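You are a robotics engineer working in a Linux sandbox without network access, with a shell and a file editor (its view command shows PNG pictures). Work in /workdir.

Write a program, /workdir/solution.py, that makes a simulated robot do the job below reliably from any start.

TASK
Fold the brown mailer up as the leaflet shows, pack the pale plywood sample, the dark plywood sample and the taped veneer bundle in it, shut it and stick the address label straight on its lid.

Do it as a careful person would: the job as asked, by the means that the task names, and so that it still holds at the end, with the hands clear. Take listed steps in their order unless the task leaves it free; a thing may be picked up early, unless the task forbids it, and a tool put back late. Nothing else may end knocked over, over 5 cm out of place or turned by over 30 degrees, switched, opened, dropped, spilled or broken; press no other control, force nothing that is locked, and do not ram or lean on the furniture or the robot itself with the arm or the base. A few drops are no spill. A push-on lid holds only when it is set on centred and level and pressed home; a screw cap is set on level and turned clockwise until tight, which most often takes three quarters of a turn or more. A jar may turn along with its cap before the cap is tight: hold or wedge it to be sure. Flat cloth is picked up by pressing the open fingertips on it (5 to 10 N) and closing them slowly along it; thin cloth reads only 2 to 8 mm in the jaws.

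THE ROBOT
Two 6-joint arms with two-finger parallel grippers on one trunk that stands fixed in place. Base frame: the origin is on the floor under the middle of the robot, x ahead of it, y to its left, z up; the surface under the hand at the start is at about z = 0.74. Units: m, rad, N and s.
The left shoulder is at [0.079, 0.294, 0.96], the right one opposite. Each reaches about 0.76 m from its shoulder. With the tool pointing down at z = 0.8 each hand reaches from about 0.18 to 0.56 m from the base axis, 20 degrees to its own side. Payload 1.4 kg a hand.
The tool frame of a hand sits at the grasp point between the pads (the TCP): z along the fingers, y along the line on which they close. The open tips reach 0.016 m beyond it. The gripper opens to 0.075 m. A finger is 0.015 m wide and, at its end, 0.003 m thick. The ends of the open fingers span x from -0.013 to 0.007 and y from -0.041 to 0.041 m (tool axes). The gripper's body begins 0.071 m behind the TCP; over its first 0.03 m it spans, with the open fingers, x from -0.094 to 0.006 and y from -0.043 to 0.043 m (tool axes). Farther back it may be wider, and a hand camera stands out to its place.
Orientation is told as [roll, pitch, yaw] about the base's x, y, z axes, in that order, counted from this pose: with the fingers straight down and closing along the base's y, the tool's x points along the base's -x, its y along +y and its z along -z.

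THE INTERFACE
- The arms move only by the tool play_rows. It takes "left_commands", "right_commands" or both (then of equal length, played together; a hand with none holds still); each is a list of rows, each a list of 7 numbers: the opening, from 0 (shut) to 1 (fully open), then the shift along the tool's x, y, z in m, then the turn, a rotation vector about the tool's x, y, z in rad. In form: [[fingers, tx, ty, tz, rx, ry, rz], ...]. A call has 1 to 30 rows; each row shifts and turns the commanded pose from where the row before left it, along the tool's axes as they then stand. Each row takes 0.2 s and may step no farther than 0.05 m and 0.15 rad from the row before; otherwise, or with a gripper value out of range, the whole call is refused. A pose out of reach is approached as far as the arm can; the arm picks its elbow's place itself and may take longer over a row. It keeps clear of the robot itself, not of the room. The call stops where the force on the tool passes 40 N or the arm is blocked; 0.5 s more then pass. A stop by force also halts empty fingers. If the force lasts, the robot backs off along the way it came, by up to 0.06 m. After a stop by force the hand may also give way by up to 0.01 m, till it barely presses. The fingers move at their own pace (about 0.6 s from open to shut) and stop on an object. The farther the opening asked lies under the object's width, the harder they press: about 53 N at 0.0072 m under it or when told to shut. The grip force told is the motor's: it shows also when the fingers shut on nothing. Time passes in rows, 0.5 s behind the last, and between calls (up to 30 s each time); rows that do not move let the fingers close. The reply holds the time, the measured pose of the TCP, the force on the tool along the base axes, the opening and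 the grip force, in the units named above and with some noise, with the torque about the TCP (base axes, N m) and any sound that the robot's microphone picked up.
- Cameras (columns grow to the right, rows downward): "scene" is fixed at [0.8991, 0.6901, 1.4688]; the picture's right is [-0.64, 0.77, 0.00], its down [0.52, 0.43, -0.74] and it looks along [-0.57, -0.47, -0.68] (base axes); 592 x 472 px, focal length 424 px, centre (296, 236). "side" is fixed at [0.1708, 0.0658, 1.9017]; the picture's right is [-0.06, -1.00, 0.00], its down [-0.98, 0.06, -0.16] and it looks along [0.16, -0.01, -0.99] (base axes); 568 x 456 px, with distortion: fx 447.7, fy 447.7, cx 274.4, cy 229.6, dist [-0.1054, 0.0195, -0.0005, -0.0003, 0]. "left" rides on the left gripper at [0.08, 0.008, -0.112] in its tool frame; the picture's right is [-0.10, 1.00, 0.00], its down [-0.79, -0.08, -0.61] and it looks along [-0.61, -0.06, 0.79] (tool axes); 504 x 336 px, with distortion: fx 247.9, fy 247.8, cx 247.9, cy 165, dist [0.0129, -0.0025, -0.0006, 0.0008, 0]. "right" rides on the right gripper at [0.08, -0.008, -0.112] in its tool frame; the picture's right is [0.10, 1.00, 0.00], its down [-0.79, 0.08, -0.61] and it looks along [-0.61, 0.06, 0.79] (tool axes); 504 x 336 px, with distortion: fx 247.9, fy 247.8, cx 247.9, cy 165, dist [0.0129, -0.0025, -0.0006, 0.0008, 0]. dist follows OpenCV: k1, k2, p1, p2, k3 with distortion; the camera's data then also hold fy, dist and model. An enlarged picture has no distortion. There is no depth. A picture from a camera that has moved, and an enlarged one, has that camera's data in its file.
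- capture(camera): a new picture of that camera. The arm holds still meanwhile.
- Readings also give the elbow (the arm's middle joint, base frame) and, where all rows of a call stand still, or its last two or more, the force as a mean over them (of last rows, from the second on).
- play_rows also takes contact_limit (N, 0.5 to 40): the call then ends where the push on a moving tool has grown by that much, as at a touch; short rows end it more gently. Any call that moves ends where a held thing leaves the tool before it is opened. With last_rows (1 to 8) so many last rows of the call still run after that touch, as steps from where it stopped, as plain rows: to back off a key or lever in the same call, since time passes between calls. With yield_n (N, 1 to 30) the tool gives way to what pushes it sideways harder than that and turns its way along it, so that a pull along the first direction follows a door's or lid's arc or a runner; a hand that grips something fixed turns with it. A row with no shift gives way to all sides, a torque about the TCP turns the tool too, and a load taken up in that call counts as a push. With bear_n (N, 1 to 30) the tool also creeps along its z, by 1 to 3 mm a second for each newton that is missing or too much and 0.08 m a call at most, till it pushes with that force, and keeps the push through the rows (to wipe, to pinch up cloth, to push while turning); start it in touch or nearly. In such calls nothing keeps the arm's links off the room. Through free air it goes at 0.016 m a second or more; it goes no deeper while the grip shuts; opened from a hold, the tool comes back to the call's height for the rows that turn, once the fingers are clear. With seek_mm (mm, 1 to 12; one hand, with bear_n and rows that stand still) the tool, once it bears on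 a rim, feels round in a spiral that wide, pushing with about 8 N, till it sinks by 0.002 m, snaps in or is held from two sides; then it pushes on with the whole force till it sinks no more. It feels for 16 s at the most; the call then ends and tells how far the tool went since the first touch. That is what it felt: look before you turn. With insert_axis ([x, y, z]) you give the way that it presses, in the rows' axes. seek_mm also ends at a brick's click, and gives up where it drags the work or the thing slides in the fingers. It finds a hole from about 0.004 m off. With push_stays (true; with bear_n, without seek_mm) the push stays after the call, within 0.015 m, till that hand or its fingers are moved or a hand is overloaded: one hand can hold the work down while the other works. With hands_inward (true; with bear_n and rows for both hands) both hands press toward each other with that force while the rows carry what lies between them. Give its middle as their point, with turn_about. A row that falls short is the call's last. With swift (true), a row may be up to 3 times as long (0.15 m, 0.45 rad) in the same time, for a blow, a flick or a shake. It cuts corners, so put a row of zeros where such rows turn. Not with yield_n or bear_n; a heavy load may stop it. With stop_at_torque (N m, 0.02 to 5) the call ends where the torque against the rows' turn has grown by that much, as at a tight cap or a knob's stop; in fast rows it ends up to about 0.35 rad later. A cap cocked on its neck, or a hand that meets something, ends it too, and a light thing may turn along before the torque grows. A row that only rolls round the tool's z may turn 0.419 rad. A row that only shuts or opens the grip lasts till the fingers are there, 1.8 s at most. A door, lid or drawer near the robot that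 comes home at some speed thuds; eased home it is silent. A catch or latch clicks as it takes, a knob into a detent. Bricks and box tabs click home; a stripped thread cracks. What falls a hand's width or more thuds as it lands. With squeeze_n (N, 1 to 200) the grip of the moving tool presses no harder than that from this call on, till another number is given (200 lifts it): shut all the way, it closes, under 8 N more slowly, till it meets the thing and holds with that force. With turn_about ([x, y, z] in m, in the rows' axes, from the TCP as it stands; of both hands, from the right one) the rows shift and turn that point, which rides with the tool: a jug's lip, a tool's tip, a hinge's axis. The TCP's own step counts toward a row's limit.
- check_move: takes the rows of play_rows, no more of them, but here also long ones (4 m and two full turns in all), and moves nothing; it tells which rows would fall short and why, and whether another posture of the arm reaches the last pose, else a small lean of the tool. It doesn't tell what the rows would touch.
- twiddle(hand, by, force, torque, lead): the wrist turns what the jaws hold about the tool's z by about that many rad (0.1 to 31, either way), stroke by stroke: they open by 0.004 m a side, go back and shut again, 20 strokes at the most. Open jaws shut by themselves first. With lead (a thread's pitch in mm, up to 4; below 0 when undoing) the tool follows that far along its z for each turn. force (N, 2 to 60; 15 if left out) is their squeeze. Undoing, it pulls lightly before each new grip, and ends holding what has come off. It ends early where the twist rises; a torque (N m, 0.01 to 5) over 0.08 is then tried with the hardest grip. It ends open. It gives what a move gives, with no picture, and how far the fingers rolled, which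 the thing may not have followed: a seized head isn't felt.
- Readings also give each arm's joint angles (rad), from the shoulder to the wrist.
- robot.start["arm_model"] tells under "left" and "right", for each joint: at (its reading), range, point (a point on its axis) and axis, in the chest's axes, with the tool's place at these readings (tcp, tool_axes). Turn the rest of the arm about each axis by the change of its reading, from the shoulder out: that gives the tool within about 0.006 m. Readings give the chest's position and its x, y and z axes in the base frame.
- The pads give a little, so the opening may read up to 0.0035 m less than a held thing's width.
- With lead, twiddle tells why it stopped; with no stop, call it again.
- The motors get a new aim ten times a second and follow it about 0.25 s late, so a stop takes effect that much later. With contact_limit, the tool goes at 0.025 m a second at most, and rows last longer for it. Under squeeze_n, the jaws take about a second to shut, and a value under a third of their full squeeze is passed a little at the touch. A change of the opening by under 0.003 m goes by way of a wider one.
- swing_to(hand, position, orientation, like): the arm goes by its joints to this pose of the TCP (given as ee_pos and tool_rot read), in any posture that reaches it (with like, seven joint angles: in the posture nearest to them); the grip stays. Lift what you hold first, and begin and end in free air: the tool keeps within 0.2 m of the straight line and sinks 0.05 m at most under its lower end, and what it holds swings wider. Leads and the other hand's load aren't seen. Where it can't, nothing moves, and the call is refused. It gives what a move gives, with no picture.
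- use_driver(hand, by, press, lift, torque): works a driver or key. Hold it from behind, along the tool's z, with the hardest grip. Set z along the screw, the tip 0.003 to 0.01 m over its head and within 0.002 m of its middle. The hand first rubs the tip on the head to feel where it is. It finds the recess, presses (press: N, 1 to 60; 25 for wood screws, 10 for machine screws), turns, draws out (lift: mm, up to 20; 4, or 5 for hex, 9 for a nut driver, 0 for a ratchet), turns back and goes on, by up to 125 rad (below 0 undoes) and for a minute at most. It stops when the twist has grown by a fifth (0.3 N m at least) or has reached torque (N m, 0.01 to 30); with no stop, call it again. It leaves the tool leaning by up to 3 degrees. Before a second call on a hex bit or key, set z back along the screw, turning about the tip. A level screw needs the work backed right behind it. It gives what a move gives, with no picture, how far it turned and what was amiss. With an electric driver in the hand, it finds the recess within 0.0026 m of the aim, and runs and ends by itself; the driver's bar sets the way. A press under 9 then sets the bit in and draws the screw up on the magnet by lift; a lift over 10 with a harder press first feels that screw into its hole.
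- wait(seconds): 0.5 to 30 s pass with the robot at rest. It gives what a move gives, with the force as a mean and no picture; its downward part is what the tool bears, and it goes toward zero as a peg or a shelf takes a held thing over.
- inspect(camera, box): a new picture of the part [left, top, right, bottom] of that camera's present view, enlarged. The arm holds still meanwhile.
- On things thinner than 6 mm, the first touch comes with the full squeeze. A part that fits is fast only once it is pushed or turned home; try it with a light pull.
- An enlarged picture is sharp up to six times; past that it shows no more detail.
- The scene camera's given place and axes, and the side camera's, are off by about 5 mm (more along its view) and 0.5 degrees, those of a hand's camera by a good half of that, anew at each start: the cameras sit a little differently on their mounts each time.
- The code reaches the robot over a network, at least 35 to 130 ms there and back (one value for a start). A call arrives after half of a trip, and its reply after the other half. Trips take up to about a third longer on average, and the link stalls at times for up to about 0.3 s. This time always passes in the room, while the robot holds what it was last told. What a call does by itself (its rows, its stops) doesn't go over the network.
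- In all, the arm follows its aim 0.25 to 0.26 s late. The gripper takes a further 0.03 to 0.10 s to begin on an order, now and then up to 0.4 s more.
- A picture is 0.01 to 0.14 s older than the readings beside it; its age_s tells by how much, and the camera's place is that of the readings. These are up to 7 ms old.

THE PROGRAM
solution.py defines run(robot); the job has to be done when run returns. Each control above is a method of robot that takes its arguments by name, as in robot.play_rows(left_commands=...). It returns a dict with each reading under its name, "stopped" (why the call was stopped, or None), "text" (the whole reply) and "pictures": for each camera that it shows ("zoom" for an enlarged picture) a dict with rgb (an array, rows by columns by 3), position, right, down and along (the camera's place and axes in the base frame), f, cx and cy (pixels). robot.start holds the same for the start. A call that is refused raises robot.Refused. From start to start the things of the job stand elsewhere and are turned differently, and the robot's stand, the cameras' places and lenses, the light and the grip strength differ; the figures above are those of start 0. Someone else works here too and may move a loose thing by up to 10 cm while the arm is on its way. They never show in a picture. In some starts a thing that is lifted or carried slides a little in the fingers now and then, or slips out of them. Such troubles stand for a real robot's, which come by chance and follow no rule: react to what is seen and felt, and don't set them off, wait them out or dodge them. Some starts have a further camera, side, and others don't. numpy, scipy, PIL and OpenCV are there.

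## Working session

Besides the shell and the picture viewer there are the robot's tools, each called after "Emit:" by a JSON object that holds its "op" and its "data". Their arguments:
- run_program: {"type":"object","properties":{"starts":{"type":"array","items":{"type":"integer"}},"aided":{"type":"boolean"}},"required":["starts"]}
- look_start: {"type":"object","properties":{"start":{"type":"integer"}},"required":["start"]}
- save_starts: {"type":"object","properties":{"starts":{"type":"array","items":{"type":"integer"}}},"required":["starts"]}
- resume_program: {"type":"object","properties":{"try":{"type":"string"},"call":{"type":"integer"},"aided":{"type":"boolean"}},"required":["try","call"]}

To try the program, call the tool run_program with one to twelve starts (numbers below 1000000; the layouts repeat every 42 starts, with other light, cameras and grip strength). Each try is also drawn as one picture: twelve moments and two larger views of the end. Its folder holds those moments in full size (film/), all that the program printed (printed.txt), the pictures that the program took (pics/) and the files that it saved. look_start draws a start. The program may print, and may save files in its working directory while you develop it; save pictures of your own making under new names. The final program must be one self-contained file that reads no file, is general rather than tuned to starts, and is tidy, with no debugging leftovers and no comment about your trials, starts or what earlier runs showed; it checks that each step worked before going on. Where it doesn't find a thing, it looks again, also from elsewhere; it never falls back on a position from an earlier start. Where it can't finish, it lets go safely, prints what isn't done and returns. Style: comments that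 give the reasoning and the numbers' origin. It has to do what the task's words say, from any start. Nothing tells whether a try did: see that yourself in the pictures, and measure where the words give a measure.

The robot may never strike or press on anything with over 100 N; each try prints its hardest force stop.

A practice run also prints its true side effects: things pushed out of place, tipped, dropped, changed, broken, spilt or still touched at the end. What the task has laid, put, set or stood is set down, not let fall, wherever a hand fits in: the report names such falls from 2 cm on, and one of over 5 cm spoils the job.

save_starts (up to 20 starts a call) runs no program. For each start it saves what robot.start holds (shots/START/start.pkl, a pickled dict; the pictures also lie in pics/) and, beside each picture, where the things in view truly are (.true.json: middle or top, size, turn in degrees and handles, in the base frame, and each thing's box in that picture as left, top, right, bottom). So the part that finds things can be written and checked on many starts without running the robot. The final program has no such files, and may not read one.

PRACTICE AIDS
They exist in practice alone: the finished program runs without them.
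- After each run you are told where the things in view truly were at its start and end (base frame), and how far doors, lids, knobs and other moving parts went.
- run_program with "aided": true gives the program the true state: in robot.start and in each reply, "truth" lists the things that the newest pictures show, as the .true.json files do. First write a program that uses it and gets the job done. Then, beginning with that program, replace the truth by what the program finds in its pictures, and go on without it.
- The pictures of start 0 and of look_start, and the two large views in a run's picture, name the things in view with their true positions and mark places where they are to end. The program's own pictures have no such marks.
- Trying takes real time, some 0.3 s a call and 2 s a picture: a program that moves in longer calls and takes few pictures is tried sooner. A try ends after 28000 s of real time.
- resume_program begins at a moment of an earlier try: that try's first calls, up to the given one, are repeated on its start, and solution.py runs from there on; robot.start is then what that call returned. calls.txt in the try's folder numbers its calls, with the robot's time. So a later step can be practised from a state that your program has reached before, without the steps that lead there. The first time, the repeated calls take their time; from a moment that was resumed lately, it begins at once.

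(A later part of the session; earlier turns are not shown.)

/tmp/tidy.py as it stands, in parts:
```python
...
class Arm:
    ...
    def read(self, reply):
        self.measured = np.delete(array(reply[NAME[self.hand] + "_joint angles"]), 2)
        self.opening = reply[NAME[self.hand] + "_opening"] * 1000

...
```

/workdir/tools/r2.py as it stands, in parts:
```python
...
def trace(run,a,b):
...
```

View /workdir/runs/075_start406/film.png

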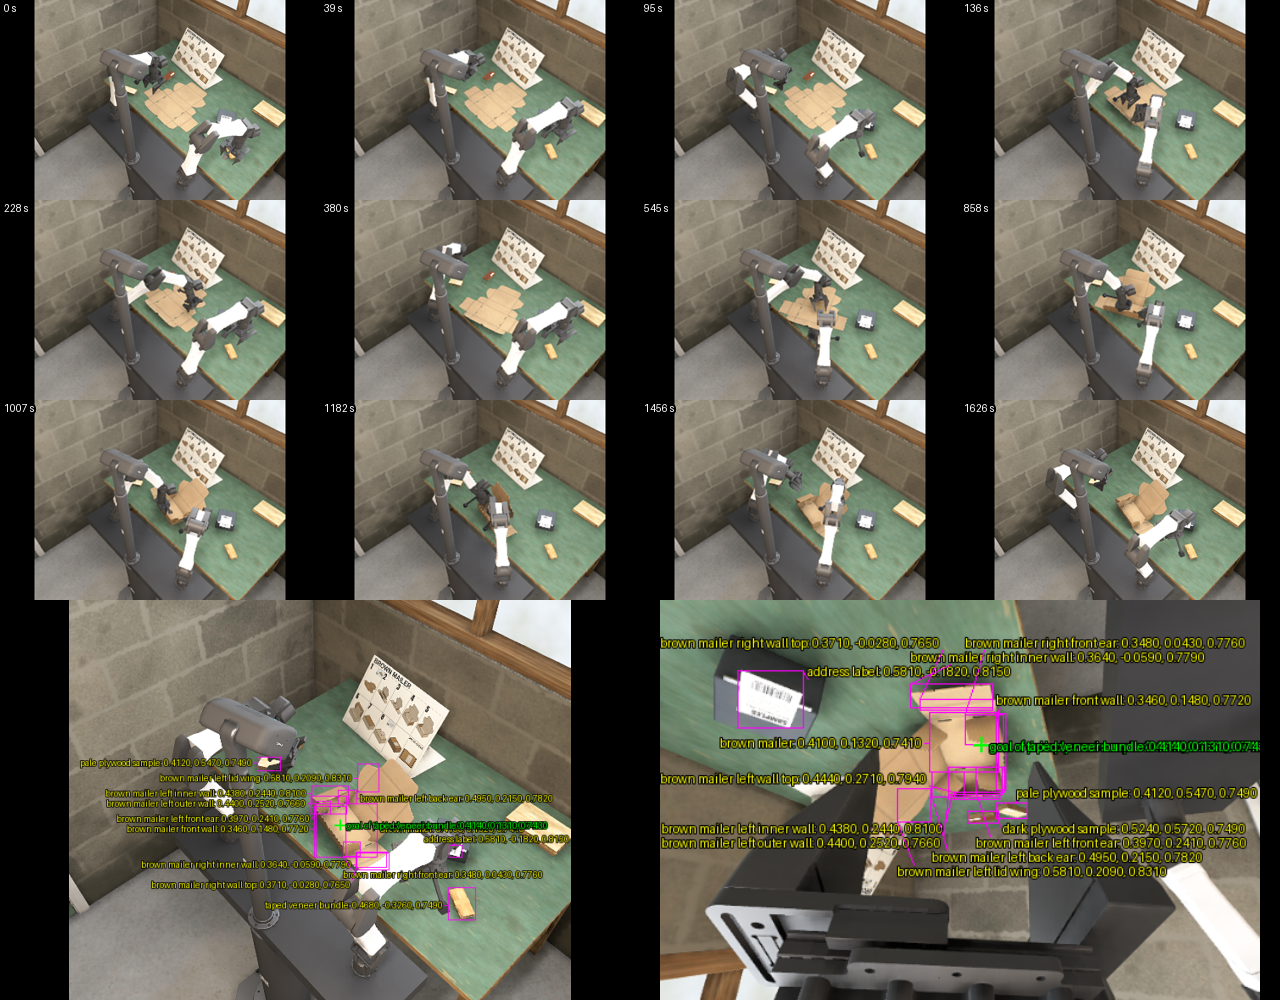

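```bash
cd /workdir; cat tidy/t7_walls.py
```

```text
# ======================================================================================================================
# Holding the mailer
# ======================================================================================================================

def grab(rig, hand, handle, force=12):
    """Takes a handle, sets its wall upright and leans on it with this force."""
    (above, _), (at, _), *rising = handle.path(rig.angles, 0)[:-2]
    travel(rig, hand, above, 28)
    rig.go({hand: at}, step=14)
    rig.grip(hand, 0, still=3, squeeze_n=50)
    rig.held[hand] = handle, dict(rig.angles)
    top = rising[-1][0].but(force=-force * Z)
    if handle.name == "fw":
        return rig.go({hand: [at.but(jaws=0, force=-6 * Z), top]}, step=8, turn=0.06)
    for goal, angles in rising:
        # The crease and the lid's weight (30 N mm) resist; the arm's own stiffness supplies some 80 N mm. A pull
        # would drag the mailer, so the hand presses down as far as that helps and keeps its pull within the friction.
        _, y, z = goal.p - [0, 61.5, 1.5]
        needed = moment("bw", angles["bw"], rig.angles["bw"]) + 30 * np.cos(rad(angles["bw"])) - 80
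        down = np.clip(needed / max(-y, 1), 4, 11 if y < 2 else 5)
        pull = np.clip((needed + down * y) / z, 0, 0.35 * down + 1.5)
        rig.go({hand: goal.but(force=[0, -pull, -down])}, step=6, turn=0.06)
    if force:
        rig.go({hand: top}, still=1)


def hold(rig, hand, goal, force=19):
    """Holds the mailer down. Card on the table has a friction of about 0.4, so 19 N bear a push of 8 N."""
    if goal.handle:
        return grab(rig, hand, goal.handle)
    travel(rig, hand, backed(rig, hand, goal, 45), goal.jaws)
    rig.go({hand: goal.by(0, 0, 10)})
    rig.go({hand: goal}, step=6)
    rig.go({hand: goal.but(force=-force * Z)})


def let_go(rig, hand, latched=False):
    """Ends a hold. A wall that nothing holds fast is eased back to its rest, since it overshoots if it snaps back."""
    if hand not in rig.held:
        goal = rig.goal(hand).but(force=0 * Z)
        return rig.go({hand: [goal, backed(rig, hand, goal, 45)]})
    handle, before = rig.held.pop(hand)
    way = handle.eased(before)[:1 if latched else 3]
    rig.go({hand: [handle.goal(angles, force=-3 * Z) for angles in way]}, step=7, turn=0.07)
    rig.go({hand: handle.goal(way[-1], 28)}, rows=4, squeeze_n=200)
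    rig.go({hand: handle.goal(way[-1], 28, 55)}, step=20)


# ======================================================================================================================
# Lifting a flat wall by its ear
# ======================================================================================================================

class Pinch:
    """A flat wall offers no edge to get under, but its ear, 58 mm wide, fits between the jaws edge to edge.

    side is 1 for a right ear and -1 for a left one, wall is 1 for the back wall and -1 for the front wall. The hand
    has its camera toward camera * X and leans by lean, which brings the corners of its tips down to the table.
    """

    def __init__(self, side, wall, camera, lean):
        self.side, self.wall, self.camera, self.lean = side, wall, camera, lean
        self.kind = side, wall, camera

    def goal(self, tilt, jaws, y, force=0, bend=0):
        """The inner finger is at y (the ear begins at 66), the hand is tilted with the wall and bent with the ear."""
        level = frame(-Z * np.cos(rad(self.lean)) - self.camera * X * np.sin(rad(self.lean)), self.camera * X)
        tilted = rot(self.wall * X, tilt)
        with_ear = rot(tilted @ Y, -self.side * bend)
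        p = [self.side * 100, self.wall * y, 1.5] + with_ear @ [self.side * 22, 0, 1.2 + 5 * np.sin(rad(self.lean))]
        inner_tip = TIP - Y * np.sign(self.wall * level[1, 1]) * (jaws / 2 + 1.2)
        return Goal(p, with_ear @ tilted @ level, jaws, -force * Z, inner_tip)

    def clamped(self, tilt, y=64.6, force=0, bend=0):
        """With the ear between the jaws, which then read 55 mm."""
        return self.goal(tilt, 55, y, force, bend).but(jaws=43)

    def above(self, rest, tilt=0):
        return self.goal(tilt, 70, 58).by(0, 0, 45 + rest * 0.6)

    def take(self, rig, hand, rest, top):
        """Picks the ear up from the angle rest and tilts it, and its wall with it, to top."""
        arm, up = rig.arm[hand], rot(self.wall * X, rest) @ Z
        for dip in (-3.6, -2.5, -4.1, -3):  # the outer finger is to reach the table, the inner one lies on the card
            tilt = dip if rest < 5 else rest - 4
            rig.go({hand: self.goal(tilt, 69, 58).by(*12 * up)})
            rig.go_exactly(hand, self.goal(tilt, 69, 57).by(0, 0, 4), step=5)
            rig.go({hand: self.goal(tilt, 69, 57, 6)}, rows=2)
            # The jaws shut gently till the outer finger has the ear's edge, and lift that; then the inner finger
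            # drops off the side wall and meets the other edge.
            rig.go({hand: self.goal(tilt, 60, 58, 8)}, rows=2, squeeze_n=10)
            rig.go({hand: self.goal(tilt, 62, 58, 8).but(jaws=52)})
            tilt += 7
            rig.go({hand: self.goal(tilt, arm.opening, 121 - arm.opening, 8).but(jaws=50)}, turn=0.035)
            rig.go({hand: self.clamped(tilt, force=5)}, rows=3, still=1, squeeze_n=35)
            for angle in np.linspace(tilt, top, int((top - tilt) / 15) + 2)[1:]:
                if arm.opening < 49:
                    break
                tilt = angle
                rig.go({hand: self.clamped(tilt, 64.6 - tilt / 20, 5).by(0, 0, tilt / 40)}, turn=0.05)
            if arm.opening > 49:
                return
            self.drop(rig, hand, tilt, 20)
        rig.shunned[self.kind] = rig.shunned.get(self.kind, 0) + 3
        raise Trouble("the ear slips out of the jaws")

    def drop(self, rig, hand, tilt, far=55):
        """Lets go. The ear is first bent up a little, so that it doesn't spring back against the finger."""
        if rig.arm[hand].opening > 49:
            rig.go({hand: self.clamped(tilt, bend=13).by(0, 0, 1.5)}, turn=0.07)
        opened = self.goal(tilt, 62, 63, bend=13 * (rig.arm[hand].opening > 49)).by(0, 0, 1.5)
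        rig.go({hand: opened}, squeeze_n=200)
        rig.go({hand: opened.by(*-20 * opened.R[:, 2])}, step=8)
        rig.go({hand: opened.by(*-far * opened.R[:, 2])})


def pinch_stages(rig, wall, top):
    """The pinches on the ears of the wall "fw" or "bw", and their stages up to the angle top."""
    pinches = [Pinch(side, 1 if wall == "bw" else -1, camera, lean)
               for side in (1, -1) for camera in (1, -1) for lean in (20, 26, 32, 38)]
    cost = [((pinch.lean - 28) / 12) ** 2 + rig.shunned.get(pinch.kind, 0) for pinch in pinches]
    touch = {side + panel: 45 for side in "rl" for panel in (wall[0] + "e", "ow", "lw")}
    rest = rig.angles[wall]
    first = max(-2.4, rest - 20)
    stages = [Posed([pinch.above(rest, first) for pinch in pinches], rig.angles, touch, cost)]
    for tilt, jaws, y in [(first, 70, 58)] + [(tilt, 55, 63) for tilt in np.linspace(first, top, 5)[1:]]:
        angles = bent(rig.angles, **{wall: max(rest, tilt + rest - max(first, 0))})
        stages.append(Posed([pinch.goal(tilt, jaws, y) for pinch in pinches], angles, touch))
    return pinches, stages


def crease_front_wall(rig, _):
    """Tilts the front wall by an ear, so that it stays up far enough for a finger to get under it."""
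    def near_the_wall(P, jaws):
        return norm((P - [0, -30, 0])[:, :2], axis=1) / 60 + abs(jaws - 56) / 20

    cost = np.inf
    for angle, toll in ((60, 0), (50, 2.5), (40, 5)):
        pinches, stages = pinch_stages(rig, "fw", angle)
        other = plan_team(rig, stages, by_pressing(near_the_wall))
        if other.cost + toll < cost:
            cost, plan, pinch, top = other.cost + toll, other, pinches[stages[0].goals.index(other.goals[0])], angle
        if cost < toll + 4.5:
            break
    yield cost
    hand, rest, eased = plan.hand, rig.angles["fw"], 0.55 * top - 3
    travel(rig, hand, pinch.above(rest), 70)
    hold(rig, -hand, plan.holder)
    pinch.take(rig, hand, rest, top)
    rig.wait(10)  # a crease that is held sets further
    rig.go({hand: pinch.clamped(eased, 63, 2).by(0, 0, 1.5)}, turn=0.07)
    pinch.drop(rig, hand, eased)
    let_go(rig, -hand)
    rig.angles = bent(rig.angles, fw=0.45 * top)


# ======================================================================================================================
# Folding a panel with the finger tips
# ======================================================================================================================

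class Push:
    """A fold by the shut fingers: the stages in, the sweep from the angle first to last, and the stages out.

    spot(angle) is where they touch the panel, and giving(angle) tells how other creases give way meanwhile. The other
    hand holds the handle, or else presses on the base. leave(angles) is the stage at which the hand is clear.
    """

    def __init__(self, rig, name, spot, first, last, enter, leave, handle=None, giving=lambda angle: {}):
        def contact(angle, where, gap=0):
            return Contact(name, *where, bent(rig.angles, **{name: angle}, **giving(angle)), gap)

        self.name, self.hinge = name, Hinge(rig.angles, name, *spot(first))
        self.holds = by_handle(*handle) if handle else by_pressing(self.abreast)
        self.angles = np.linspace(first, last, int((last - first) / 24) + 2)
        hinges = [Hinge(bent(rig.angles, **giving(angle)), name, *spot(angle)) for angle in self.angles]
        self.radii = [hinge.radius for hinge in hinges]
        self.shifts = array([hinge.centre - self.hinge.centre for hinge in hinges])
        self.rest = max(sprung(last), rig.angles[name])
        back = zip(np.linspace(last, self.rest, 4)[1:], (1, 2, 10))
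        self.swept = slice(len(enter), len(enter) + len(self.angles))
        self.stages = [*enter, *(contact(angle, spot(angle)) for angle in self.angles),
                       *(contact(angle, spot(last), gap) for angle, gap in back),
                       leave(bent(rig.angles, **{name: self.rest}))]

    def abreast(self, P, jaws):
        """The pressing finger tips should be wide apart and in line with the push, or the mailer turns about them."""
        offset = P - self.hinge.centre
        lever = np.abs(offset @ np.cross(self.hinge.flat, self.hinge.normal)) / jaws
        return np.where(lever < 1.65, 7 * lever ** 2, np.inf) + norm(offset[:, :2], axis=1) / 80 + abs(jaws - 60) / 20

    def sweep(self, rig, hand, Rs, stride, most):
        """Carries the fingers round the crease with the tool axes Rs, by stride degrees from where they have got to.

        The arm is soft, so it leans on with most of the crease's force, and adds up to `most` N as its lag demands.
        """
        def at(angle, values):
            return np.interp(angle, self.angles, values)

        def shift(angle):
            return array([at(angle, column) for column in self.shifts.T])

        hinge, last = self.hinge, self.angles[-1]
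        standoffs = [stage.standoff(R[None])[0] for stage, R in zip(self.stages[self.swept], Rs)]
        angle = aimed = self.angles[0]
        asked = extra = 0
        for _ in range(24):
            angle, radius = hinge.polar(rig.at(hand) - shift(aimed), at(angle + stride / 2, standoffs))
            if angle > last - (12 if radius < self.radii[-1] - 12 else 2):  # a finger that has slid in tells too little
                break
            if asked:
                lag = aimed - angle
                if extra >= most and lag > 0.8 * asked:  # the panel is at a stop
                    break
                extra = np.clip(extra + 0.02 * most * (lag - 1) * radius / 50, -0.3 * most, most)
            aimed = min(angle + stride, last + 2)
            asked, middle, wanted = aimed - angle, (angle + 2 * aimed) / 3, at(aimed, self.radii)
            # The force leans toward the crease, within the tips' friction, so that they don't slide off the edge.
            inward = np.tan(rad(12 * np.clip((radius - wanted) / 5 + 1, 0, 1.6)))
            force = 0.75 * moment(self.name, aimed, rig.angles[self.name]) / wanted + extra
            p = hinge.at(aimed, radius + np.clip(wanted - radius, -5, 3), at(aimed, standoffs)) + shift(aimed)
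            index = at(aimed, range(len(Rs)))
            i = min(int(index), len(Rs) - 2)
            R = Rs[i] @ expm((index - i) * logm(Rs[i].T @ Rs[i + 1]))
            rig.go({hand: Goal(p, R, 0, force * (hinge.outward(middle + 90) - inward * hinge.outward(middle)))}, step=8)


def fold_by_pushing(rig, groups, stride, most, dwell, lift=0):
    """Does the best Push of the first group that has a possible one, and holds the panel for dwell seconds to set.

    With lift, the holding hand raises the mailer by that much while the fingers get under the flat panel.
    """
    plan = Plan()
    for pushes in groups:
        for push in pushes:
            plan = plan_team(rig, push.stages, push.holds, plan)
        if plan.hand:
            break
    yield plan.cost
    push = next(push for push in pushes if push.stages is plan.stages)
    hand, holder, stages, goals, name = plan.hand, plan.holder, plan.stages, plan.goals, push.name
    travel(rig, hand, goals[0], 0)
    hold(rig, -hand, holder)
    if lift:
        upright = holder.handle.goal(bent(rig.angles, fw=84))
        rig.go({-hand: [upright, upright.by(0, 0, lift)]}, step=8, turn=0.07)
    for stage, goal in list(zip(stages, goals))[1:push.swept.start + 1]:
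        if lift and stage is stages[push.swept.start]:
            rig.go({-hand: [holder.handle.goal(bent(rig.angles, fw=87)), holder.but(jaws=0, force=-12 * Z)]}, step=6,
                   turn=0.07)
        if isinstance(stage, Contact):
            force = 0.6 * moment(name, stage.angles[name], rig.angles[name]) / norm(goal.p - push.hinge.centre)
            rig.go({hand: goal.but(force=force * stage.normal)}, step=10)
        elif goal.p[2] < 9:  # just above the table
            rig.go_exactly(hand, goal, 1.5, step=15)
        else:
            rig.go({hand: goal}, step=20)
    push.sweep(rig, hand, [goal.R for goal in goals[push.swept]], stride, most)
    rig.wait(dwell)
    force = norm(rig.arm[hand].force)
    rig.go({hand: [goal.but(force=share * force * stage.normal)
                   for goal, stage, share in zip(goals[-4:], stages[-4:], (0.35, 0.12, 0))]}, step=9)
    rig.go({hand: goals[-1]}, step=25)
    let_go(rig, -hand)
    rig.angles = bent(rig.angles, **{name: push.rest})


def raise_front_wall(rig, _):
    """Gets under the front wall, which ends at y = -126, and folds it well over, so that it springs back upright."""
    def push(x, last):
        if rest < 40:
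            below = Stage([x, -119, 6.5 + max(0, rest - 20) * 0.6], bent(rig.angles, fw=max(rest, 14)), {"fw": 12})
            enter, first = [Stage([x, -142, 60], rig.angles), Stage([x, -138, 8], rig.angles), below], max(rest + 8, 32)
        else:
            enter, first = [Stage([x, -135, 80], rig.angles), Contact("fw", x, -108, rig.angles, 14)], rest
        return Push(rig, "fw", lambda angle: (x, np.interp(angle, [32, 70, 100, 140], [-114, -108, -108, -114])), first,
                    last, enter, lambda angles: Stage([x, -105, 100], angles))

    rest = rig.angles["fw"]
    groups = ([push(x, last) for x in (45, -45, 22, -22, 68, -68)] for last in (144, 140, 136))
    yield from fold_by_pushing(rig, groups, stride=11, most=9, dwell=10)
    rig.front_pushes += 1


def fold_back_ear(rig, ear):
    """Folds an ear of the flat back wall; once it stands, it is a handle by which that wall can be raised.

    The front wall is held at 100 degrees, where its ears are out of the working hand's way.
    """
    def past_the_flap(Rs):
        """The fingers must clear the side flap, which lies next to the ear, and reach well under the ear."""
        B, radii = (SHUT[:, :3] - TIP) @ np.swapaxes(Rs, 1, 2), SHUT[:, 3]
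        gap = (Block([side * 170, 0, 12], 0, [66, 63, 12]).away(B + [side * 145, 88, 11]) - radii).min(-1)
        low = (B[..., 2] > 4) & (B[..., 2] < 30)
        reach = 9 * np.where(low, (side * B[..., 0] - radii) / np.maximum(B[..., 2], 4), 9).min(-1)
        return shortfall(gap, 2, 2) + shortfall(reach, 6, 2.5)

    side, rest, held = sign_of(ear), rig.angles[ear], rig.posed(fw=100)
    enter = [Stage([side * 190, 88, 60], held.angles), Stage([side * 176, 88, 13], held.angles),
             Stage([side * 142, 88, 13], bent(held.angles, **{ear: max(rest, 25)}), {ear: 30}, past_the_flap)]
    push = Push(held, ear, lambda angle: (side * np.interp(angle, [30, 70], [143, 145]), 88), max(rest + 8, 30), 145,
                enter, lambda angles: Stage([side * 135, 88, 100], angles), front_up(100))
    return fold_by_pushing(rig, [[push]], stride=18, most=3, dwell=8, lift=34)


def raise_back_wall(rig, ear):
    """Raises the back wall by a folded ear, while the other hand holds the front wall.

    The wrist can't follow the wall through a right angle, so it takes two or three strokes. Where even that fails, a
    part of the way will do for now: the raised lid takes less room, so the mailer can then be slid farther out.
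    """
    cost = np.inf
    for stroke, last, toll in ((60, 90, 0), (52, 90, 0), (44, 90, 0), (48, 82, 8), (60, 70, 16), (60, 58, 20),
                               (46, 46, 24)):
        angles, stages, top = bent(rig.angles, fw=87, tilt=0), [], 0
        if sprung(last) < angles["bw"] + 10:
            break
        while top < last - 7:
            top = min(last, angles["bw"] + stroke)
            first, *others = handle_stages(angles, *back_up(ear, top))
            first.fresh = True
            stages += [first, *others]
            angles = bent(angles, bw=sprung(top))
        plan = plan_team(rig, stages, by_handle(*front_up()))
        if plan.cost < 25:
            cost = plan.cost + toll
            break
    yield cost
    hand, angles = plan.hand, bent(rig.angles, fw=87, tilt=0)
    travel(rig, hand, plan.goals[0], 28)
    hold(rig, -hand, plan.holder)
    for handle in [goal.handle for goal, stage in zip(plan.goals, stages) if stage.fresh]:
        rig.angles = angles
        grab(rig, hand, handle, 0)
        rig.wait(14)
        let_go(rig, hand)
        angles = bent(angles, bw=sprung(handle.up["bw"]))
    let_go(rig, -hand)
    rig.angles = bent(angles, bw=0.8 * angles["bw"])  # the lid's weight pulls it back further


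def fold_front_ear(rig, ear):
    """The fingers slide down the ear as they fold it, which draws the wall in; level ones would push it back out."""
    def push(y):
        def clear(angles):
            return Stage(hinge.at(angles[ear], hinge.radius + 12, 28) + 45 * Z, angles)

        hinge = Hinge(held.angles, ear, x, -y)
        return Push(held, ear, lambda angle: (x, -np.interp(angle, [70, 136], [y, 75])), rig.angles[ear], 136,
                    [clear(held.angles), Contact(ear, x, -y, held.angles, 16)], clear, front_up())

    x, held = sign_of(ear) * 150, rig.posed(fw=87)
    return fold_by_pushing(rig, [[push(88), push(98)]], stride=20, most=3, dwell=8)


# ======================================================================================================================
# The side walls
# ======================================================================================================================

# The way of a side flap. Each row has the angles of the outer wall, the wall top and the inner wall, how far from its
# crease the inner finger pushes the inner wall, the hand's tilt and the force. RAISE stands the flap up and ROLL turns
# it in, the wall top first, so that the inner wall clears the ears. REROLL takes up a flap that has sprung half open.
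RAISE = ((15, 4, 4, 45, 55, 1.2), (35, 6, 6, 45, 55, 1.5), (60, 7, 6, 45, 55, 1.7), (80, 7, 6, 45, 55, 2),
         (90, 8, 7, 45, 55, 2.5))
ROLL = ((90, 28, 12, 30, 55, 3), (90, 52, 13, 26, 48, 3.5), (90, 74, 13, 23, 40, 4), (90, 90, 15, 21, 32, 5),
        (90, 90, 35, 23, 22, 4.5), (90, 90, 55, 27, 12, 4), (90, 89, 72, 43, 4, 3.5), (90, 78, 93, 45, 0, 3.5),
        (90, 74, 104, 45, 0, 3))
REROLL = ((90, 72, 56, 45, 18, 4), (90, 78, 72, 45, 8, 4)) + ROLL[-2:]


class Flap:
    """The stages of a hand at the side flap "r" or "l", while the other hand holds a handle.

    The jaws stand across the flap: the inner finger pushes the inner wall, and the outer one backs the outer wall.
    """

    WAYS = [(lean, camera, y) for lean in (0, 10, 20, 30, 40) for camera in (-1, 1) for y in (0, -12, -22)]

    def __init__(self, rig, side, handle):
        self.side, self.mirror = side, array([sign_of(side), 1, 1])
        self.angles, self.stages = bent(rig.angles, **handle[1]), []

    def add(self, x, z, tilt, jaws, angles, force=(0, 0)):
        """A stage with the inner finger at x, z; these, the tilt and the force are given as for the right side."""
        sign, goals = sign_of(self.side), []
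        for lean, camera, y in self.WAYS:
            R = rot(Y, sign * tilt) @ rot(X, lean) @ frame(-Z, camera * Y)
            inner_tip = TIP - Y * np.sign(sign * R[0, 1]) * jaws / 2
            goals.append(Goal([sign * x, y, z], R, jaws, [sign * force[0], 0, force[1]], inner_tip))
        touch = {self.side + panel: 70 for panel in LATCHED}
        cost = [((lean / 30) ** 2 + abs(y + 10) / 24) / 10 for lean, _, y in self.WAYS]
        self.stages.append(Posed(goals, angles, touch, cost))

    def push(self, outer, top, inner, radius, tilt, force, gap=0):
        """A stage for a row of RAISE or ROLL."""
        side = self.side
        if self.angles[side + "ow"] < 38:  # a wall top that has been bent before stays ahead of the row
            top = max(top, self.angles[side + "wt"] + 3)
        angles = bent(self.angles, **{side + "ow": outer, side + "wt": top, side + "iw": inner})
        x, _, z = on_panel(angles, side + "iw", sign_of(side) * (173.1 + radius), 0, -1.5 - gap) * self.mirror
        across = 105 + np.interp(top + inner, [65, 87, 105], [7, 3, 0]) - x  # to the outer wall's face
        if top + inner < 100:  # the outer finger is to meet the outer wall 46 mm up
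            tilt = max(tilt, min(55, deg(np.arctan2(z - 46, across))))
        jaws = np.clip(across / np.cos(rad(tilt)), 0, 75) if outer > 85 else 0
        self.add(x, z, tilt, jaws, angles, force * (fold(angles)[side + "iw"][0][:, 2] * self.mirror)[::2])


def raise_side(rig, wall):
    """Creases a flat side flap. The mailer is lifted 34 mm by its front wall, so that a finger gets under the flap."""
    flap = Flap(rig, wall[0], front_up())
    x, _, z = on_panel(flap.angles, wall[0] + "iw", sign_of(wall) * 235.8, 0, 0) * flap.mirror
    z = max(12, z - 20)
    for place in ((x + 30, z + 45, 50), (x + 20, z + 2, 55), (x - 14, z, 55)):
        flap.add(*place, 0, flap.angles)
    for row in (*RAISE[:3], (28, 3, 3, 45, 55, 0), (28, 3, 3, 90, 55, 0, 8)):
        flap.push(*row)
    plan = plan_team(rig, flap.stages, by_handle(*front_up()))
    yield plan.cost
    hand, holder, (above, beside, below, touching, *way) = plan.hand, plan.holder.but(jaws=0), plan.goals
    travel(rig, hand, above, 0)
    hold(rig, -hand, plan.holder)
    rig.go({-hand: [holder, holder.by(0, 0, 34)]}, step=8)
    rig.go({hand: beside}, step=15)
    rig.go({hand: below}, step=6)
    rig.go({-hand: [holder, holder.but(force=-13 * Z)], hand: touching}, step=6)
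    rig.go({hand: way[:2]}, step=10)
    rig.go({hand: way[2:]}, step=15)
    let_go(rig, -hand)
    rig.angles = bent(rig.angles, **{wall: 26})


def roll_stages(rig, side, handle):
    """The stages of rolling a side in. The last three are astride the doubled wall, above it and on its top."""
    flap = Flap(rig, side, handle)
    outer, top, inner = (rig.angles[side + panel] for panel in ("ow", "wt", "iw"))
    if top < 25 or outer < 38:
        rows = [(outer, top, inner, radius, 55, 0, 15) for radius in (90, 45)]
        rows += [row for row in RAISE if row[0] > outer] + list(ROLL)
    else:  # the flap is curled already, so the outer finger stands it up, from 50 mm up the outer wall
        for angle, radius, tilt, jaws, back, force in ((outer, 50, 55, 75, 60, 0), (outer, 50, 55, 75, 10, 0),
                                                       ((outer + 90) / 2, 48, 55, 75, 0, 1.5), (90, 46, 55, 75, 0, 3),
                                                       (90, 42, 40, 68, 0, 3)):
            angles = bent(flap.angles, **{side + "ow": angle})
            outer_tip = on_panel(angles, side + "ow", sign_of(side) * (103.3 + radius), 0, 0) * flap.mirror
            x, _, z = outer_tip + rot(Y, tilt) @ [-jaws, 0, back]
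            flap.add(x, z, tilt, jaws, angles, force * array([-np.sin(rad(angle)), np.cos(rad(angle))]))
        rows = [(90, top + 5, inner + 5, 45 if inner > 30 else 35, 27, 3)]
        rows += [row for row in (REROLL if inner > 30 else ROLL) if row[1] + row[2] > min(top + inner + 15, 160)]
    for row in rows:
        flap.push(*row)
    for x, z, jaws in ((94, 20, 14), (88, 85, 24), (97.5, 80, 0)):
        flap.add(x, z, 0, jaws, flap.stages[-1].angles)
    return flap.stages


def roll_side(rig, wall):
    """Stands a side up, rolls its inner wall over the ears and clicks its tabs home.

    The first side is rolled while the other hand holds the back wall upright, so that its ear gets caught in the fold.
    """
    side, other = wall[0], "l" if wall[0] == "r" else "r"
    handles = [(back_up(other + "be", 90), 0), (back_up(other + "be", 87), 12)]
    for handle, toll in [(front_up(), 0)] if rig.angles[other + "ow"] > 80 else handles:
        plan = plan_team(rig, roll_stages(rig, side, handle), by_handle(*handle))
        if plan.hand:
            break
    yield plan.cost + toll
    hand, (above, beside, *way, astride, clear, on_top), clicks = plan.hand, plan.goals, rig.clicks
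    travel(rig, hand, above, above.jaws)
    hold(rig, -hand, plan.holder)
    try:
        rig.go({hand: beside}, step=15, squeeze_n=12)
        curl(rig, hand, way)
        latch(rig, hand, astride, clear, on_top, lambda: rig.clicks > clicks)
        let_go(rig, -hand, latched=rig.clicks > clicks)
        rig.angles = bent(rig.angles, **{side + "ow": 52, side + "wt": 60, side + "iw": 50})  # where it springs to
    finally:
        if rig.clicks > clicks:
            rig.latched.add(side)
            rig.angles = bent(rig.angles, bw=84, fw=87, tilt=0, **{side + panel: a for panel, a in LATCHED.items()})


def curl(rig, hand, way):
    """Follows the goals of a roll, adding up to 6 N where the hand lags. row counts as in ROLL."""
    extra = 0 * Z
    for row, goal in enumerate(way, len(ROLL) - len(way)):
        free = [row < 5, 1, 1]  # later the jaws straddle the wall, which sets their place across it
        for _ in range(3 if row > 1 else 1):
            rig.go({hand: goal.but(force=goal.force + extra)}, step=8, turn=0.07)
            missing = rig.missing_force(hand) * free
            extra = at_most(extra * free + 0.6 * missing, 6)
            if norm(missing) < 1.5:
                break
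        if rig.at(hand, goal.point)[2] > goal.p[2] + 15:
            raise Trouble("the fingers are caught on the side wall")


def latch(rig, hand, astride, clear, on_top, has_clicked):
    """Squeezes the doubled wall and works it down till its tabs click into the base."""
    arm = rig.arm[hand]
    for _ in range(4):
        rig.go({hand: astride.but(jaws=0)}, rows=3, still=6, squeeze_n=60)
        if arm.opening < 13:
            break
        rig.go({hand: astride.but(jaws=arm.opening + 4)}, still=1)
    doubled = 6 < arm.opening < 13  # two walls and an ear are 9 mm
    # A raised corner of an ear may hold the wall top up. The jaws then slide to and fro along the wall, pressing down,
    # loosely enough for the inner wall to sink between them.
    for force, squeeze in ((12, 10), (21, 12), (27, 16), (27, 10)) if doubled else ():
        rig.go({hand: astride.but(jaws=0)}, still=3, squeeze_n=squeeze)
        rig.go({hand: [astride.by(0, y, z, jaws=0, force=-force * Z) for y, z in ((8, -2), (-8, -4), (0, -6))]}, step=4)
        if has_clicked():
            break
    rig.go({hand: astride.but(p=rig.at(hand, astride.point))})
    rig.grip(hand, 24, squeeze_n=200)
    rig.go({hand: clear}, step=20)
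    if doubled and not has_clicked():  # the wall top is 66 mm up
        rig.go_exactly(hand, on_top)
        rig.go({hand: on_top.by(0, 0, -13)}, step=5)
        rig.go({hand: on_top.by(0, 0, -14, force=-22 * Z)})
        rig.wait(3)
        rig.go({hand: [on_top.by(0, 0, -13), on_top.by(0, 0, 15)]})
```

```bash
cd /workdir; cat tools/r2.py; python3 - <<'E'
exec(open('/workdir/tools/r2.py').read())
trace('075/406',577,630)
E
```

```text
# helpers for runs of the tidy dev build
import os,sys,pickle,glob,json
exec(compile(open(os.environ.get('SOL','/tmp/tidy.py')).read(),'/tmp/tidy.py','exec'))
np.set_printoptions(precision=1,suppress=True,linewidth=200)
def load(f):
    f=open(f,'rb'); o=[]
    try:
        while 1: o.append(pickle.load(f))
    except (EOFError,pickle.UnpicklingError): return o
def rdir(run): return '/workdir/runs/'+run.replace('/','_start')
def recs(run): return {e[0]:e for e in load(rdir(run)+'/rec.pkl')}
def fits(run): return load(rdir(run)+'/fits.pkl')
def views_of(l):
    out=[]
    for d in l['views']:
        v=View({**d['pic'],'rgb':cv2.imdecode(d['pic']['rgb'],-1)}); v.R,v.p,v.spread=d['R'],d['p'],d['spread']; v.open=cv2.imdecode(d['open'],-1); out.append(v)
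    return out
def rig_at(run,n):
    e=recs(run)[n]; l=[l for l in fits(run) if l['n']<=n][-1]
    class R: start=dict(e[2],pictures={})
    rig=Rig(R); rig.set_pose(*e[3]); rig.latched=l['latched']; rig.angles=angles_of(l['state'],l['latched']); rig.packed=l['packed']
    for h in NAME: vars(rig.arm[h]).update(e[1][h]); rig.arm[h].read(e[2])
    for k,p in l['things'].items():
        if k=='label': note_label(rig,p)
        elif k not in rig.packed: note_sample(rig,k,p)
    c=rig.blocks['clutter']=Clutter.__new__(Clutter); c.gap=l['clutter'].astype(np.float32); c.table=l['table']
    return rig
def trace(run,a,b):
    R=recs(run); rig=rig_at(run,a)
    for n in range(a,b+1):
        e=R[n]; rig.set_pose(*e[3]); s=f"{n} {e[2]['t']:.1f}"
        for h in NAME:
            vars(rig.arm[h]).update(e[1][h]); arm=rig.arm[h]
            if np.abs(arm.q-WATCH).max()>.01 and np.abs(arm.q-AWAY).max()>.01: s+=f" {NAME[h][0]}{rig.at(h,arm.point).round()} d{(rig.at(h,arm.point)-rig.goal(h,arm.point).p).round()} F{(rig.axes.T@arm.force).round()} o{arm.opening:.0f}"
        print(s.replace('.]',']').replace('. ',' ').replace('  ',' '))
577 1048.8 l[-256 -11  54] d[-0 1 -2] F[0 0 0] o0
578 1053.2 l[-256 -11  54] d[-1 1 -1] F[0 0 0] o0 r[108 77 106] d[0 5 1] F[0 0 0] o28
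579 1054.7 l[-256 -11  54] d[-1 1 -1] F[0 0 0] o0 r[106 70 48] d[ 3 2 -2] F[0 0 0] o28
580 1056.3 l[-256 -11  54] d[-1 1 -1] F[0 0 0] o0 r[106 70 48] d[ 2 2 -2] F[0 0 0] o2
581 1057.8 l[-256 -11  54] d[-1 1 -1] F[0 0 0] o0 r[105 56 48] d[2 2 0] F[ 0  0 -11] o2
582 1059.4 l[-256 -11  54] d[-1 1 -1] F[0 0 0] o0 r[103 41 45] d[ 2 0 -0] F[ 0  0 -10] o2
583 1061.0 l[-256 -11  54] d[-1 1 -1] F[0 0 0] o0 r[102 30 39] d[1 1 0] F[ 0 0 -9] o2
584 1061.9 l[-256 -11  54] d[-1 1 -1] F[0 0 0] o0 r[102 30 38] d[1 1 0] F[ 0  0 -12] o2
585 1063.3 l[-216 -13  32] d[ 1 -1 -2] F[0 0 0] o0 r[102 30 38] d[1 1 0] F[ 0  0 -12] o2
586 1065.1 l[-189 -12  74] d[4 0 1] F[1 0 1] o0 r[102 29 38] d[ 1 -0 -0] F[ 0  0 -12] o2
587 1067.1 l[-150 -12 105] d[ 4 -0 0] F[ 1 -0 0] o0 r[103 29 38] d[ 2 -0 -0] F[ 0  0 -12] o2
588 1068.6 l[-114 -14 113] d[ 1 -2 -2] F[ 1 -0 -0] o0 r[103 29 38] d[ 2 -0 -0] F[ 0  0 -12] o2
589 1069.8 l[-92 -13 116] d[ 1 -2 0] F[ 1 -0 -0] o32 r[102 29 38] d[ 1 -0 -0] F[ 0  0 -12] o2
590 1071.1 l[-82 -12 97] d[ 1 -0 2] F[ 1 -0 -2] o50 r[102 29 38] d[ 1 -0 -0] F[ 0  0 -12] o2
591 1072.3 l[-73 -12 84] d[3 0 2] F[ 0 0 -3] o54 r[102 29 38] d[ 1 -0 -0] F[ 0  0 -12] o2
592 1073.6 l[-76 -11 70] d[-2 1 -1] F[-1 -0 -4] o46 r[102 29 38] d[ 1 -0 -0] F[ 0  0 -12] o2
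593 1074.7 l[-79 -11 61] d[-4 1 -1] F[-3 -0 -5] o36 r[103 29 37] d[ 2 -0 -1] F[ 0  0 -12] o2
594 1076.4 l[-82 -10 54] d[-6 2 0] F[-4 -0 -4] o32 r[103 29 37] d[ 2 -0 -1] F[ 0  0 -12] o2
595 1077.7 l[-82 -9 46] d[-4 3 2] F[-4 0 -2] o28 r[103 29 37] d[ 2 -0 -1] F[ 0  0 -12] o2
596 1079.4 l[-83 -7 25] d[-3 5 -0] F[-3 0 -2] o26 r[103 29 37] d[ 2 -0 -1] F[ 0  0 -12] o2
597 1080.2 l[-86 -7 23] d[1 5 1] F[-3 -0 -0] o20 r[103 29 37] d[ 2 -0 -1] F[ 0  0 -12] o2
598 1081.0 l[-89 -7 22] d[2 5 1] F[-3 -1 0] o13 r[103 29 37] d[ 2 -0 -1] F[ 0  0 -12] o2
599 1083.3 l[-90 -8 22] d[4 4 2] F[0 0 0] o8 r[103 29 37] d[ 2 -0 -1] F[ 0  0 -12] o2
600 1084.7 l[-90 -8 22] d[4 4 2] F[0 0 0] o9 r[103 29 37] d[ 2 -0 -1] F[ 0  0 -12] o2
601 1087.5 l[-91 -6 17] d[3 6 3] F[ 0  0 -12] o9 r[102 29 37] d[ 1 -0 -1] F[ 0  0 -12] o2
602 1089.2 l[-90 -8 16] d[ 4 4 -3] F[0 0 0] o9 r[103 29 37] d[ 2 -0 -1] F[ 0  0 -12] o2
603 1092.4 l[-91 -10 10] d[ 3 2 -4] F[ 0  0 -21] o9 r[102 29 37] d[ 1 -0 -1] F[ 0  0 -12] o2
604 1094.5 l[-90 -12 13] d[ 4 0 -7] F[0 0 0] o9 r[103 29 37] d[ 2 -0 -1] F[ 0  0 -12] o2
605 1098.1 l[-89 -16  9] d[ 5 -4 -5] F[ 0  0 -27] o9 r[102 29 37] d[ 1 -0 -1] F[ 0  0 -12] o2
606 1100.5 l[-88 -16 11] d[ 5 -3 -8] F[0 0 0] o9 r[103 29 37] d[ 1 -0 -1] F[ 0  0 -12] o2
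607 1103.9 l[-88 -18  8] d[ 6 -6 -7] F[ 0  0 -27] o9 r[102 29 37] d[ 1 -0 -1] F[ 0  0 -12] o2
608 1106.2 l[-89 -18  6] d[ 0 -0 -1] F[0 0 0] o14 r[102 29 37] d[ 1 -0 -1] F[ 0  0 -12] o2
609 1108.2 l[-89 -18  7] d[ 0 1 -0] F[0 0 0] o24 r[102 29 37] d[ 1 -0 -1] F[ 0  0 -12] o2
610 1109.6 l[-85 -13 84] d[ 1 -0 -1] F[0 0 0] o24 r[102 29 37] d[ 1 -0 -1] F[ 0  0 -12] o2
611 1110.8 l[-98 -11 80] d[ 1 0 -1] F[0 0 0] o0 r[102 29 37] d[ 1 -0 -1] F[ 0  0 -12] o2
612 1111.6 l[-98 -11 80] d[ 1 0 -1] F[0 0 0] o0 r[102 29 37] d[ 1 -0 -1] F[ 0  0 -12] o2
613 1112.3 l[-99 -12 79] d[-0 -1 -2] F[0 0 0] o0 r[102 29 37] d[ 1 -0 -1] F[ 0  0 -12] o2
614 1113.1 l[-99 -14 79] d[-0 -3 -2] F[0 0 0] o0 r[102 29 37] d[ 1 -0 -1] F[ 0  0 -12] o2
615 1113.9 l[-99 -14 78] d[-0 -2 -2] F[0 0 0] o0 r[102 29 37] d[ 1 -0 -1] F[ 0  0 -12] o2
616 1115.0 l[-99 -10 72] d[-1 2 5] F[0 0 0] o0 r[102 29 37] d[ 1 -0 -1] F[ 0  0 -12] o2
617 1116.6 l[-99 -10 73] d[-2 2 7] F[ 0  0 -22] o0 r[102 29 37] d[ 1 -0 -1] F[ 0  0 -12] o2
618 1120.1 l[-100 -10  72] d[-3 2 6] F[ 0  0 -22] o0 r[102 29 37] d[ 1 -0 -2] F[ 0  0 -12] o2
619 1121.9 l[-99 -10 97] d[-2 2 3] F[0 0 0] o0 r[102 29 37] d[ 1 -0 -1] F[ 0  0 -12] o2
620 1124.9 l[-99 -10 98] d[-2 3 3] F[0 0 0] o0 r[103 56 49] d[ 4 1 -2] F[ 0 0 -3] o2
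621 1126.2 l[-99 -10 98] d[-2 3 3] F[0 0 0] o0 r[105 58 46] d[ 4 1 -4] F[0 0 0] o27
622 1127.4 l[-99 -10 98] d[-2 3 3] F[0 0 0] o0 r[106 51 103] d[ 2 1 -0] F[0 0 0] o27
623 1132.0 l[-99 -9 98] d[-1 3 4] F[0 0 0] o0
624 1134.8
625 1134.8
626 1134.8
627 1134.8
628 1134.8
629 1139.7 l[-166 -11 101] d[-0 0 -2] F[0 0 0] o75
630 1144.0 l[-166 -12 100] d[-1 0 -3] F[0 0 0] o75 r[109 68 107] d[0 3 1] F[0 0 0] o28
```

```bash
cd /workdir; cat tidy/tz_job.py; ls runs/075_start406/film; sed -n 577,632p runs/075_start406/calls.txt | cut -c1-160
```

```text
# ======================================================================================================================
# The job
# ======================================================================================================================

def under(rig, angle, *creases):
    return [name for name in creases if rig.angles[name] < angle]


# The steps, in the leaflet's order. undone(rig) lists the parts of a step that are still to do, and work(rig, part)
# plans and does one of them. Up to the cost `good`, a step is done where the mailer stands. The angles are the least
# with which the next steps work.
Step = namedtuple("Step", "name undone work good")
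STEPS = [
    Step("crease the front wall", lambda rig: under(rig, 14, "fw"), crease_front_wall, 6),
    Step("raise the front wall", lambda rig: under(rig, 66 if rig.front_pushes > 1 else 79, "fw"),
         raise_front_wall, 12),
    Step("fold the back ears", lambda rig: under(rig, 68, "rbe", "lbe"), fold_back_ear, 5.5),
    Step("raise the back wall", lambda rig: under(rig, 36, "bw") and ["rbe", "lbe"], raise_back_wall, 13),
    Step("fold the front ears", lambda rig: under(rig, 66, "rfe", "lfe"), fold_front_ear, 6),
    Step("raise the sides", lambda rig: under(rig, 15, "row", "low"), raise_side, 5),
    Step("roll the sides in", lambda rig: [side + "ow" for side in "rl" if side not in rig.latched], roll_side, 6.5),
    Step("pack the samples", lambda rig: [name for name in SAMPLES if name not in rig.packed], pack, 12),
    Step("fold the wings", lambda rig: under(rig, 50, "l") and under(rig, 91, "rlw", "llw"), fold_wing, 8),
    Step("fold the tuck flap", lambda rig: under(rig, 38, "tf"), fold_tuck_flap, 9),
    Step("shut the lid", lambda rig: under(rig, 170 - rig.angles["bw"], "l"), shut_lid, 7),
    Step("stick the label on", lambda rig: ["label"] if rig.label_askew is None else [], stick_label, np.inf),
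]


def plan_step(rig, step, parts):
    """The cheapest of these parts of a step: its cost, and its work, ready to be resumed."""
    works = {part: step.work(rig, part) for part in parts}
    cost, part = min((next(work), part) for part, work in works.items())
    return cost, works[part]


def passed_over(rig, way, grow):
    """The cells that the mailer comes within 22 mm of on a way, and those within grow of where it ends."""
    return np.any([footprint(rig.moved(pose), 22) for pose in way] + [footprint(rig.moved(way[-1]), grow)], 0)


def lying_in(rig, cells):
    return [name for name in SAMPLES if name not in rig.packed
            and cells[rig.blocks[name].away(GRID + (TABLE + SAMPLE[2]) * Z) == 0].any()]


def restage(rig, step, parts, cost):
    """Slides the mailer to where a step costs less, after setting aside the samples in the way; False if it can't."""
    best, choice, began = min(cost - 2, 30), None, time.process_time()
    stuck = {name for name in rig.blocks.keys() & SAMPLES if grip_cost(rig, name) == np.inf and not dislodge(rig, name)}
    for way in routes(rig):
        if time.process_time() - began > (60 if cost == np.inf and not choice else 20):
            break
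        used = passed_over(rig, way, 75)  # the hands need some room round the mailer, except to pack it
        aside = lying_in(rig, passed_over(rig, way, 22) if step.work is pack else used)
        if (len(way) == 1 and not aside) or stuck & set(aside) or not all(spare_places(rig, n, used) for n in aside):
            continue
        there = rig.moved(way[-1])
        there.blocks = {name: block for name, block in rig.blocks.items() if name not in aside}
        cost_there = plan_step(there, step, parts)[0] + max(0, len(way) - 8) / 2
        if cost_there < best:
            best, choice = cost_there, (way, used, aside)
        if cost_there < step.good:
            break
    if not choice:
        return False
    way, used, aside = choice
    for name in sorted(aside, key=lambda name: -abs(rig.things[name][1])):
        transfer(rig, name, spare_places(rig, name, used))
    for _ in range(3):
        park(rig)
        if len(way) > 1:
            way = slide(rig, way)
            park(rig)
        look(rig)
        if len(way) < 3 or np.abs(way[0] - rig.pose()).max() > 20:
            break
        way[0] = rig.pose()
    return True


def perform(rig, step, parts, elsewhere):
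    """Does one part of a step. The mailer is moved first where that helps, or where the step is wanted elsewhere."""
    mishaps = 0
    for moves in range(6):
        cost, work = plan_step(rig, step, parts)
        cost_here = np.inf if elsewhere and not moves and step.good < np.inf else cost
        if cost_here < step.good or moves == 5 or (mishaps > 1 and cost < np.inf):
            break
        try:
            if not restage(rig, step, parts, cost_here):
                break
        except Trouble as trouble:
            print(f"Trying again: {trouble}.")
            mishaps += 1
            retreat(rig)
            look(rig)
    if cost == np.inf:
        raise Trouble(f"the arms find no way to {step.name}")
    next(work, None)


def retreat(rig):
    """After a mishap, each hand near the mailer stops pressing, lets go and draws back; then both park."""
    for hand, arm in rig.arm.items():
        tips = rig.at(hand)
        if norm(tips[:2]) < 300 and tips[2] < 260:
            # Shut fingers may be in a gap, so they open only to let go of something; a label on its way is kept.
            jaws = min(75, arm.opening + 14 * (arm.opening > 1 or rig.label_laid))
            free = rig.goal(hand).but(p=tips, force=0 * Z, jaws=0 if rig.label_plan and hand == RIGHT else jaws)
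            with suppress(Trouble):
                rig.go({hand: free}, squeeze_n=200)
            with suppress(Trouble):
                rig.go({hand: backed(rig, hand, free, 70)}, step=20)
    rig.held = {}
    for hand in in_turn(rig):
        try:
            park(rig, hand)
        except Trouble:  # the robot's own swing is the last resort
            rig.arm[hand].measured = WATCH.copy()
            rig.arm[hand].rest()
            rig.anchor(hand)


def do_steps(rig):
    """Does the first undone step and looks at the result, again and again till none is left."""
    attempts, blocked, began = Counter(), None, time.process_time()
    while step := next((step for step in STEPS if step.undone(rig)), None):
        parts = step.undone(rig)
        task = step.name, len(parts)
        attempts[task] += 1
        if attempts[task] > 6 or time.process_time() - began > 900:
            raise Trouble(f"the attempts to {step.name} don't succeed")
        rig.wary = attempts[task] > 1
        try:  # what has failed twice, or was blocked, is tried in another place
            perform(rig, step, parts, elsewhere=task == blocked or attempts[task] in (3, 5))
            blocked = None
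            park(rig)
        except Exception as error:  # whatever it was, the pictures will tell how things stand
            print(f"Trying again: {error}.")
            blocked = task if isinstance(error, Blocked) else None
            retreat(rig)
        look(rig)


def run(robot):
    rig = Rig(robot)
    try:
        survey(rig)
        look(rig)
        do_steps(rig)
    except Exception as error:
        print(f"Giving up: {error}.")
        print("Not done: " + ", ".join(step.name for step in STEPS if step.undone(rig)) + ".")
        retreat(rig)
        return
    if rig.label_askew > 10:
        print(f"Not done: the label is on the lid, but {rig.label_askew:.0f} degrees askew.")
    else:
        print(f"Done: the mailer is packed and shut, and its label is straight to {rig.label_askew:.0f} degrees.")
00_0s.png
01_39s.png
02_95s.png
03_136s.png
04_228s.png
05_380s.png
06_545s.png
07_858s.png
08_1007s.png
09_1182s.png
10_1456s.png
11_1626s.png
577 1048.8 s play_rows
578 1053.2 s play_rows
579 1054.7 s play_rows
580 1056.3 s play_rows
581 1057.8 s play_rows
582 1059.4 s play_rows
583 1061.0 s play_rows
584 1061.9 s play_rows
585 1063.3 s play_rows
586 1065.1 s play_rows
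587 1067.1 s play_rows
588 1068.6 s play_rows
589 1069.8 s play_rows
590 1071.1 s play_rows
591 1072.3 s play_rows
592 1073.6 s play_rows
593 1074.7 s play_rows
594 1076.4 s play_rows
595 1077.7 s play_rows
596 1079.4 s play_rows
597 1080.2 s play_rows
598 1081.0 s play_rows
599 1083.3 s play_rows
600 1084.7 s play_rows
601 1087.5 s play_rows
602 1089.2 s play_rows
603 1092.4 s play_rows
604 1094.5 s play_rows
605 1098.1 s play_rows
606 1100.5 s play_rows
607 1103.9 s play_rows
608 1106.2 s play_rows
609 1108.2 s play_rows
610 1109.6 s play_rows
611 1110.8 s play_rows
612 1111.6 s play_rows
613 1112.3 s play_rows
614 1113.1 s play_rows
615 1113.9 s play_rows
616 1115.0 s play_rows
617 1116.6 s play_rows
618 1120.1 s wait
619 1121.9 s play_rows
620 1124.9 s play_rows
621 1126.2 s play_rows
622 1127.4 s play_rows
623 1132.0 s play_rows
624 1134.8 s play_rows
625 1134.8 s inspect
626 1134.9 s inspect
627 1135.0 s inspect
628 1135.0 s inspect
629 1139.7 s play_rows
630 1144.0 s play_rows
631 1145.6 s play_rows
632 1147.2 s play_rows
```

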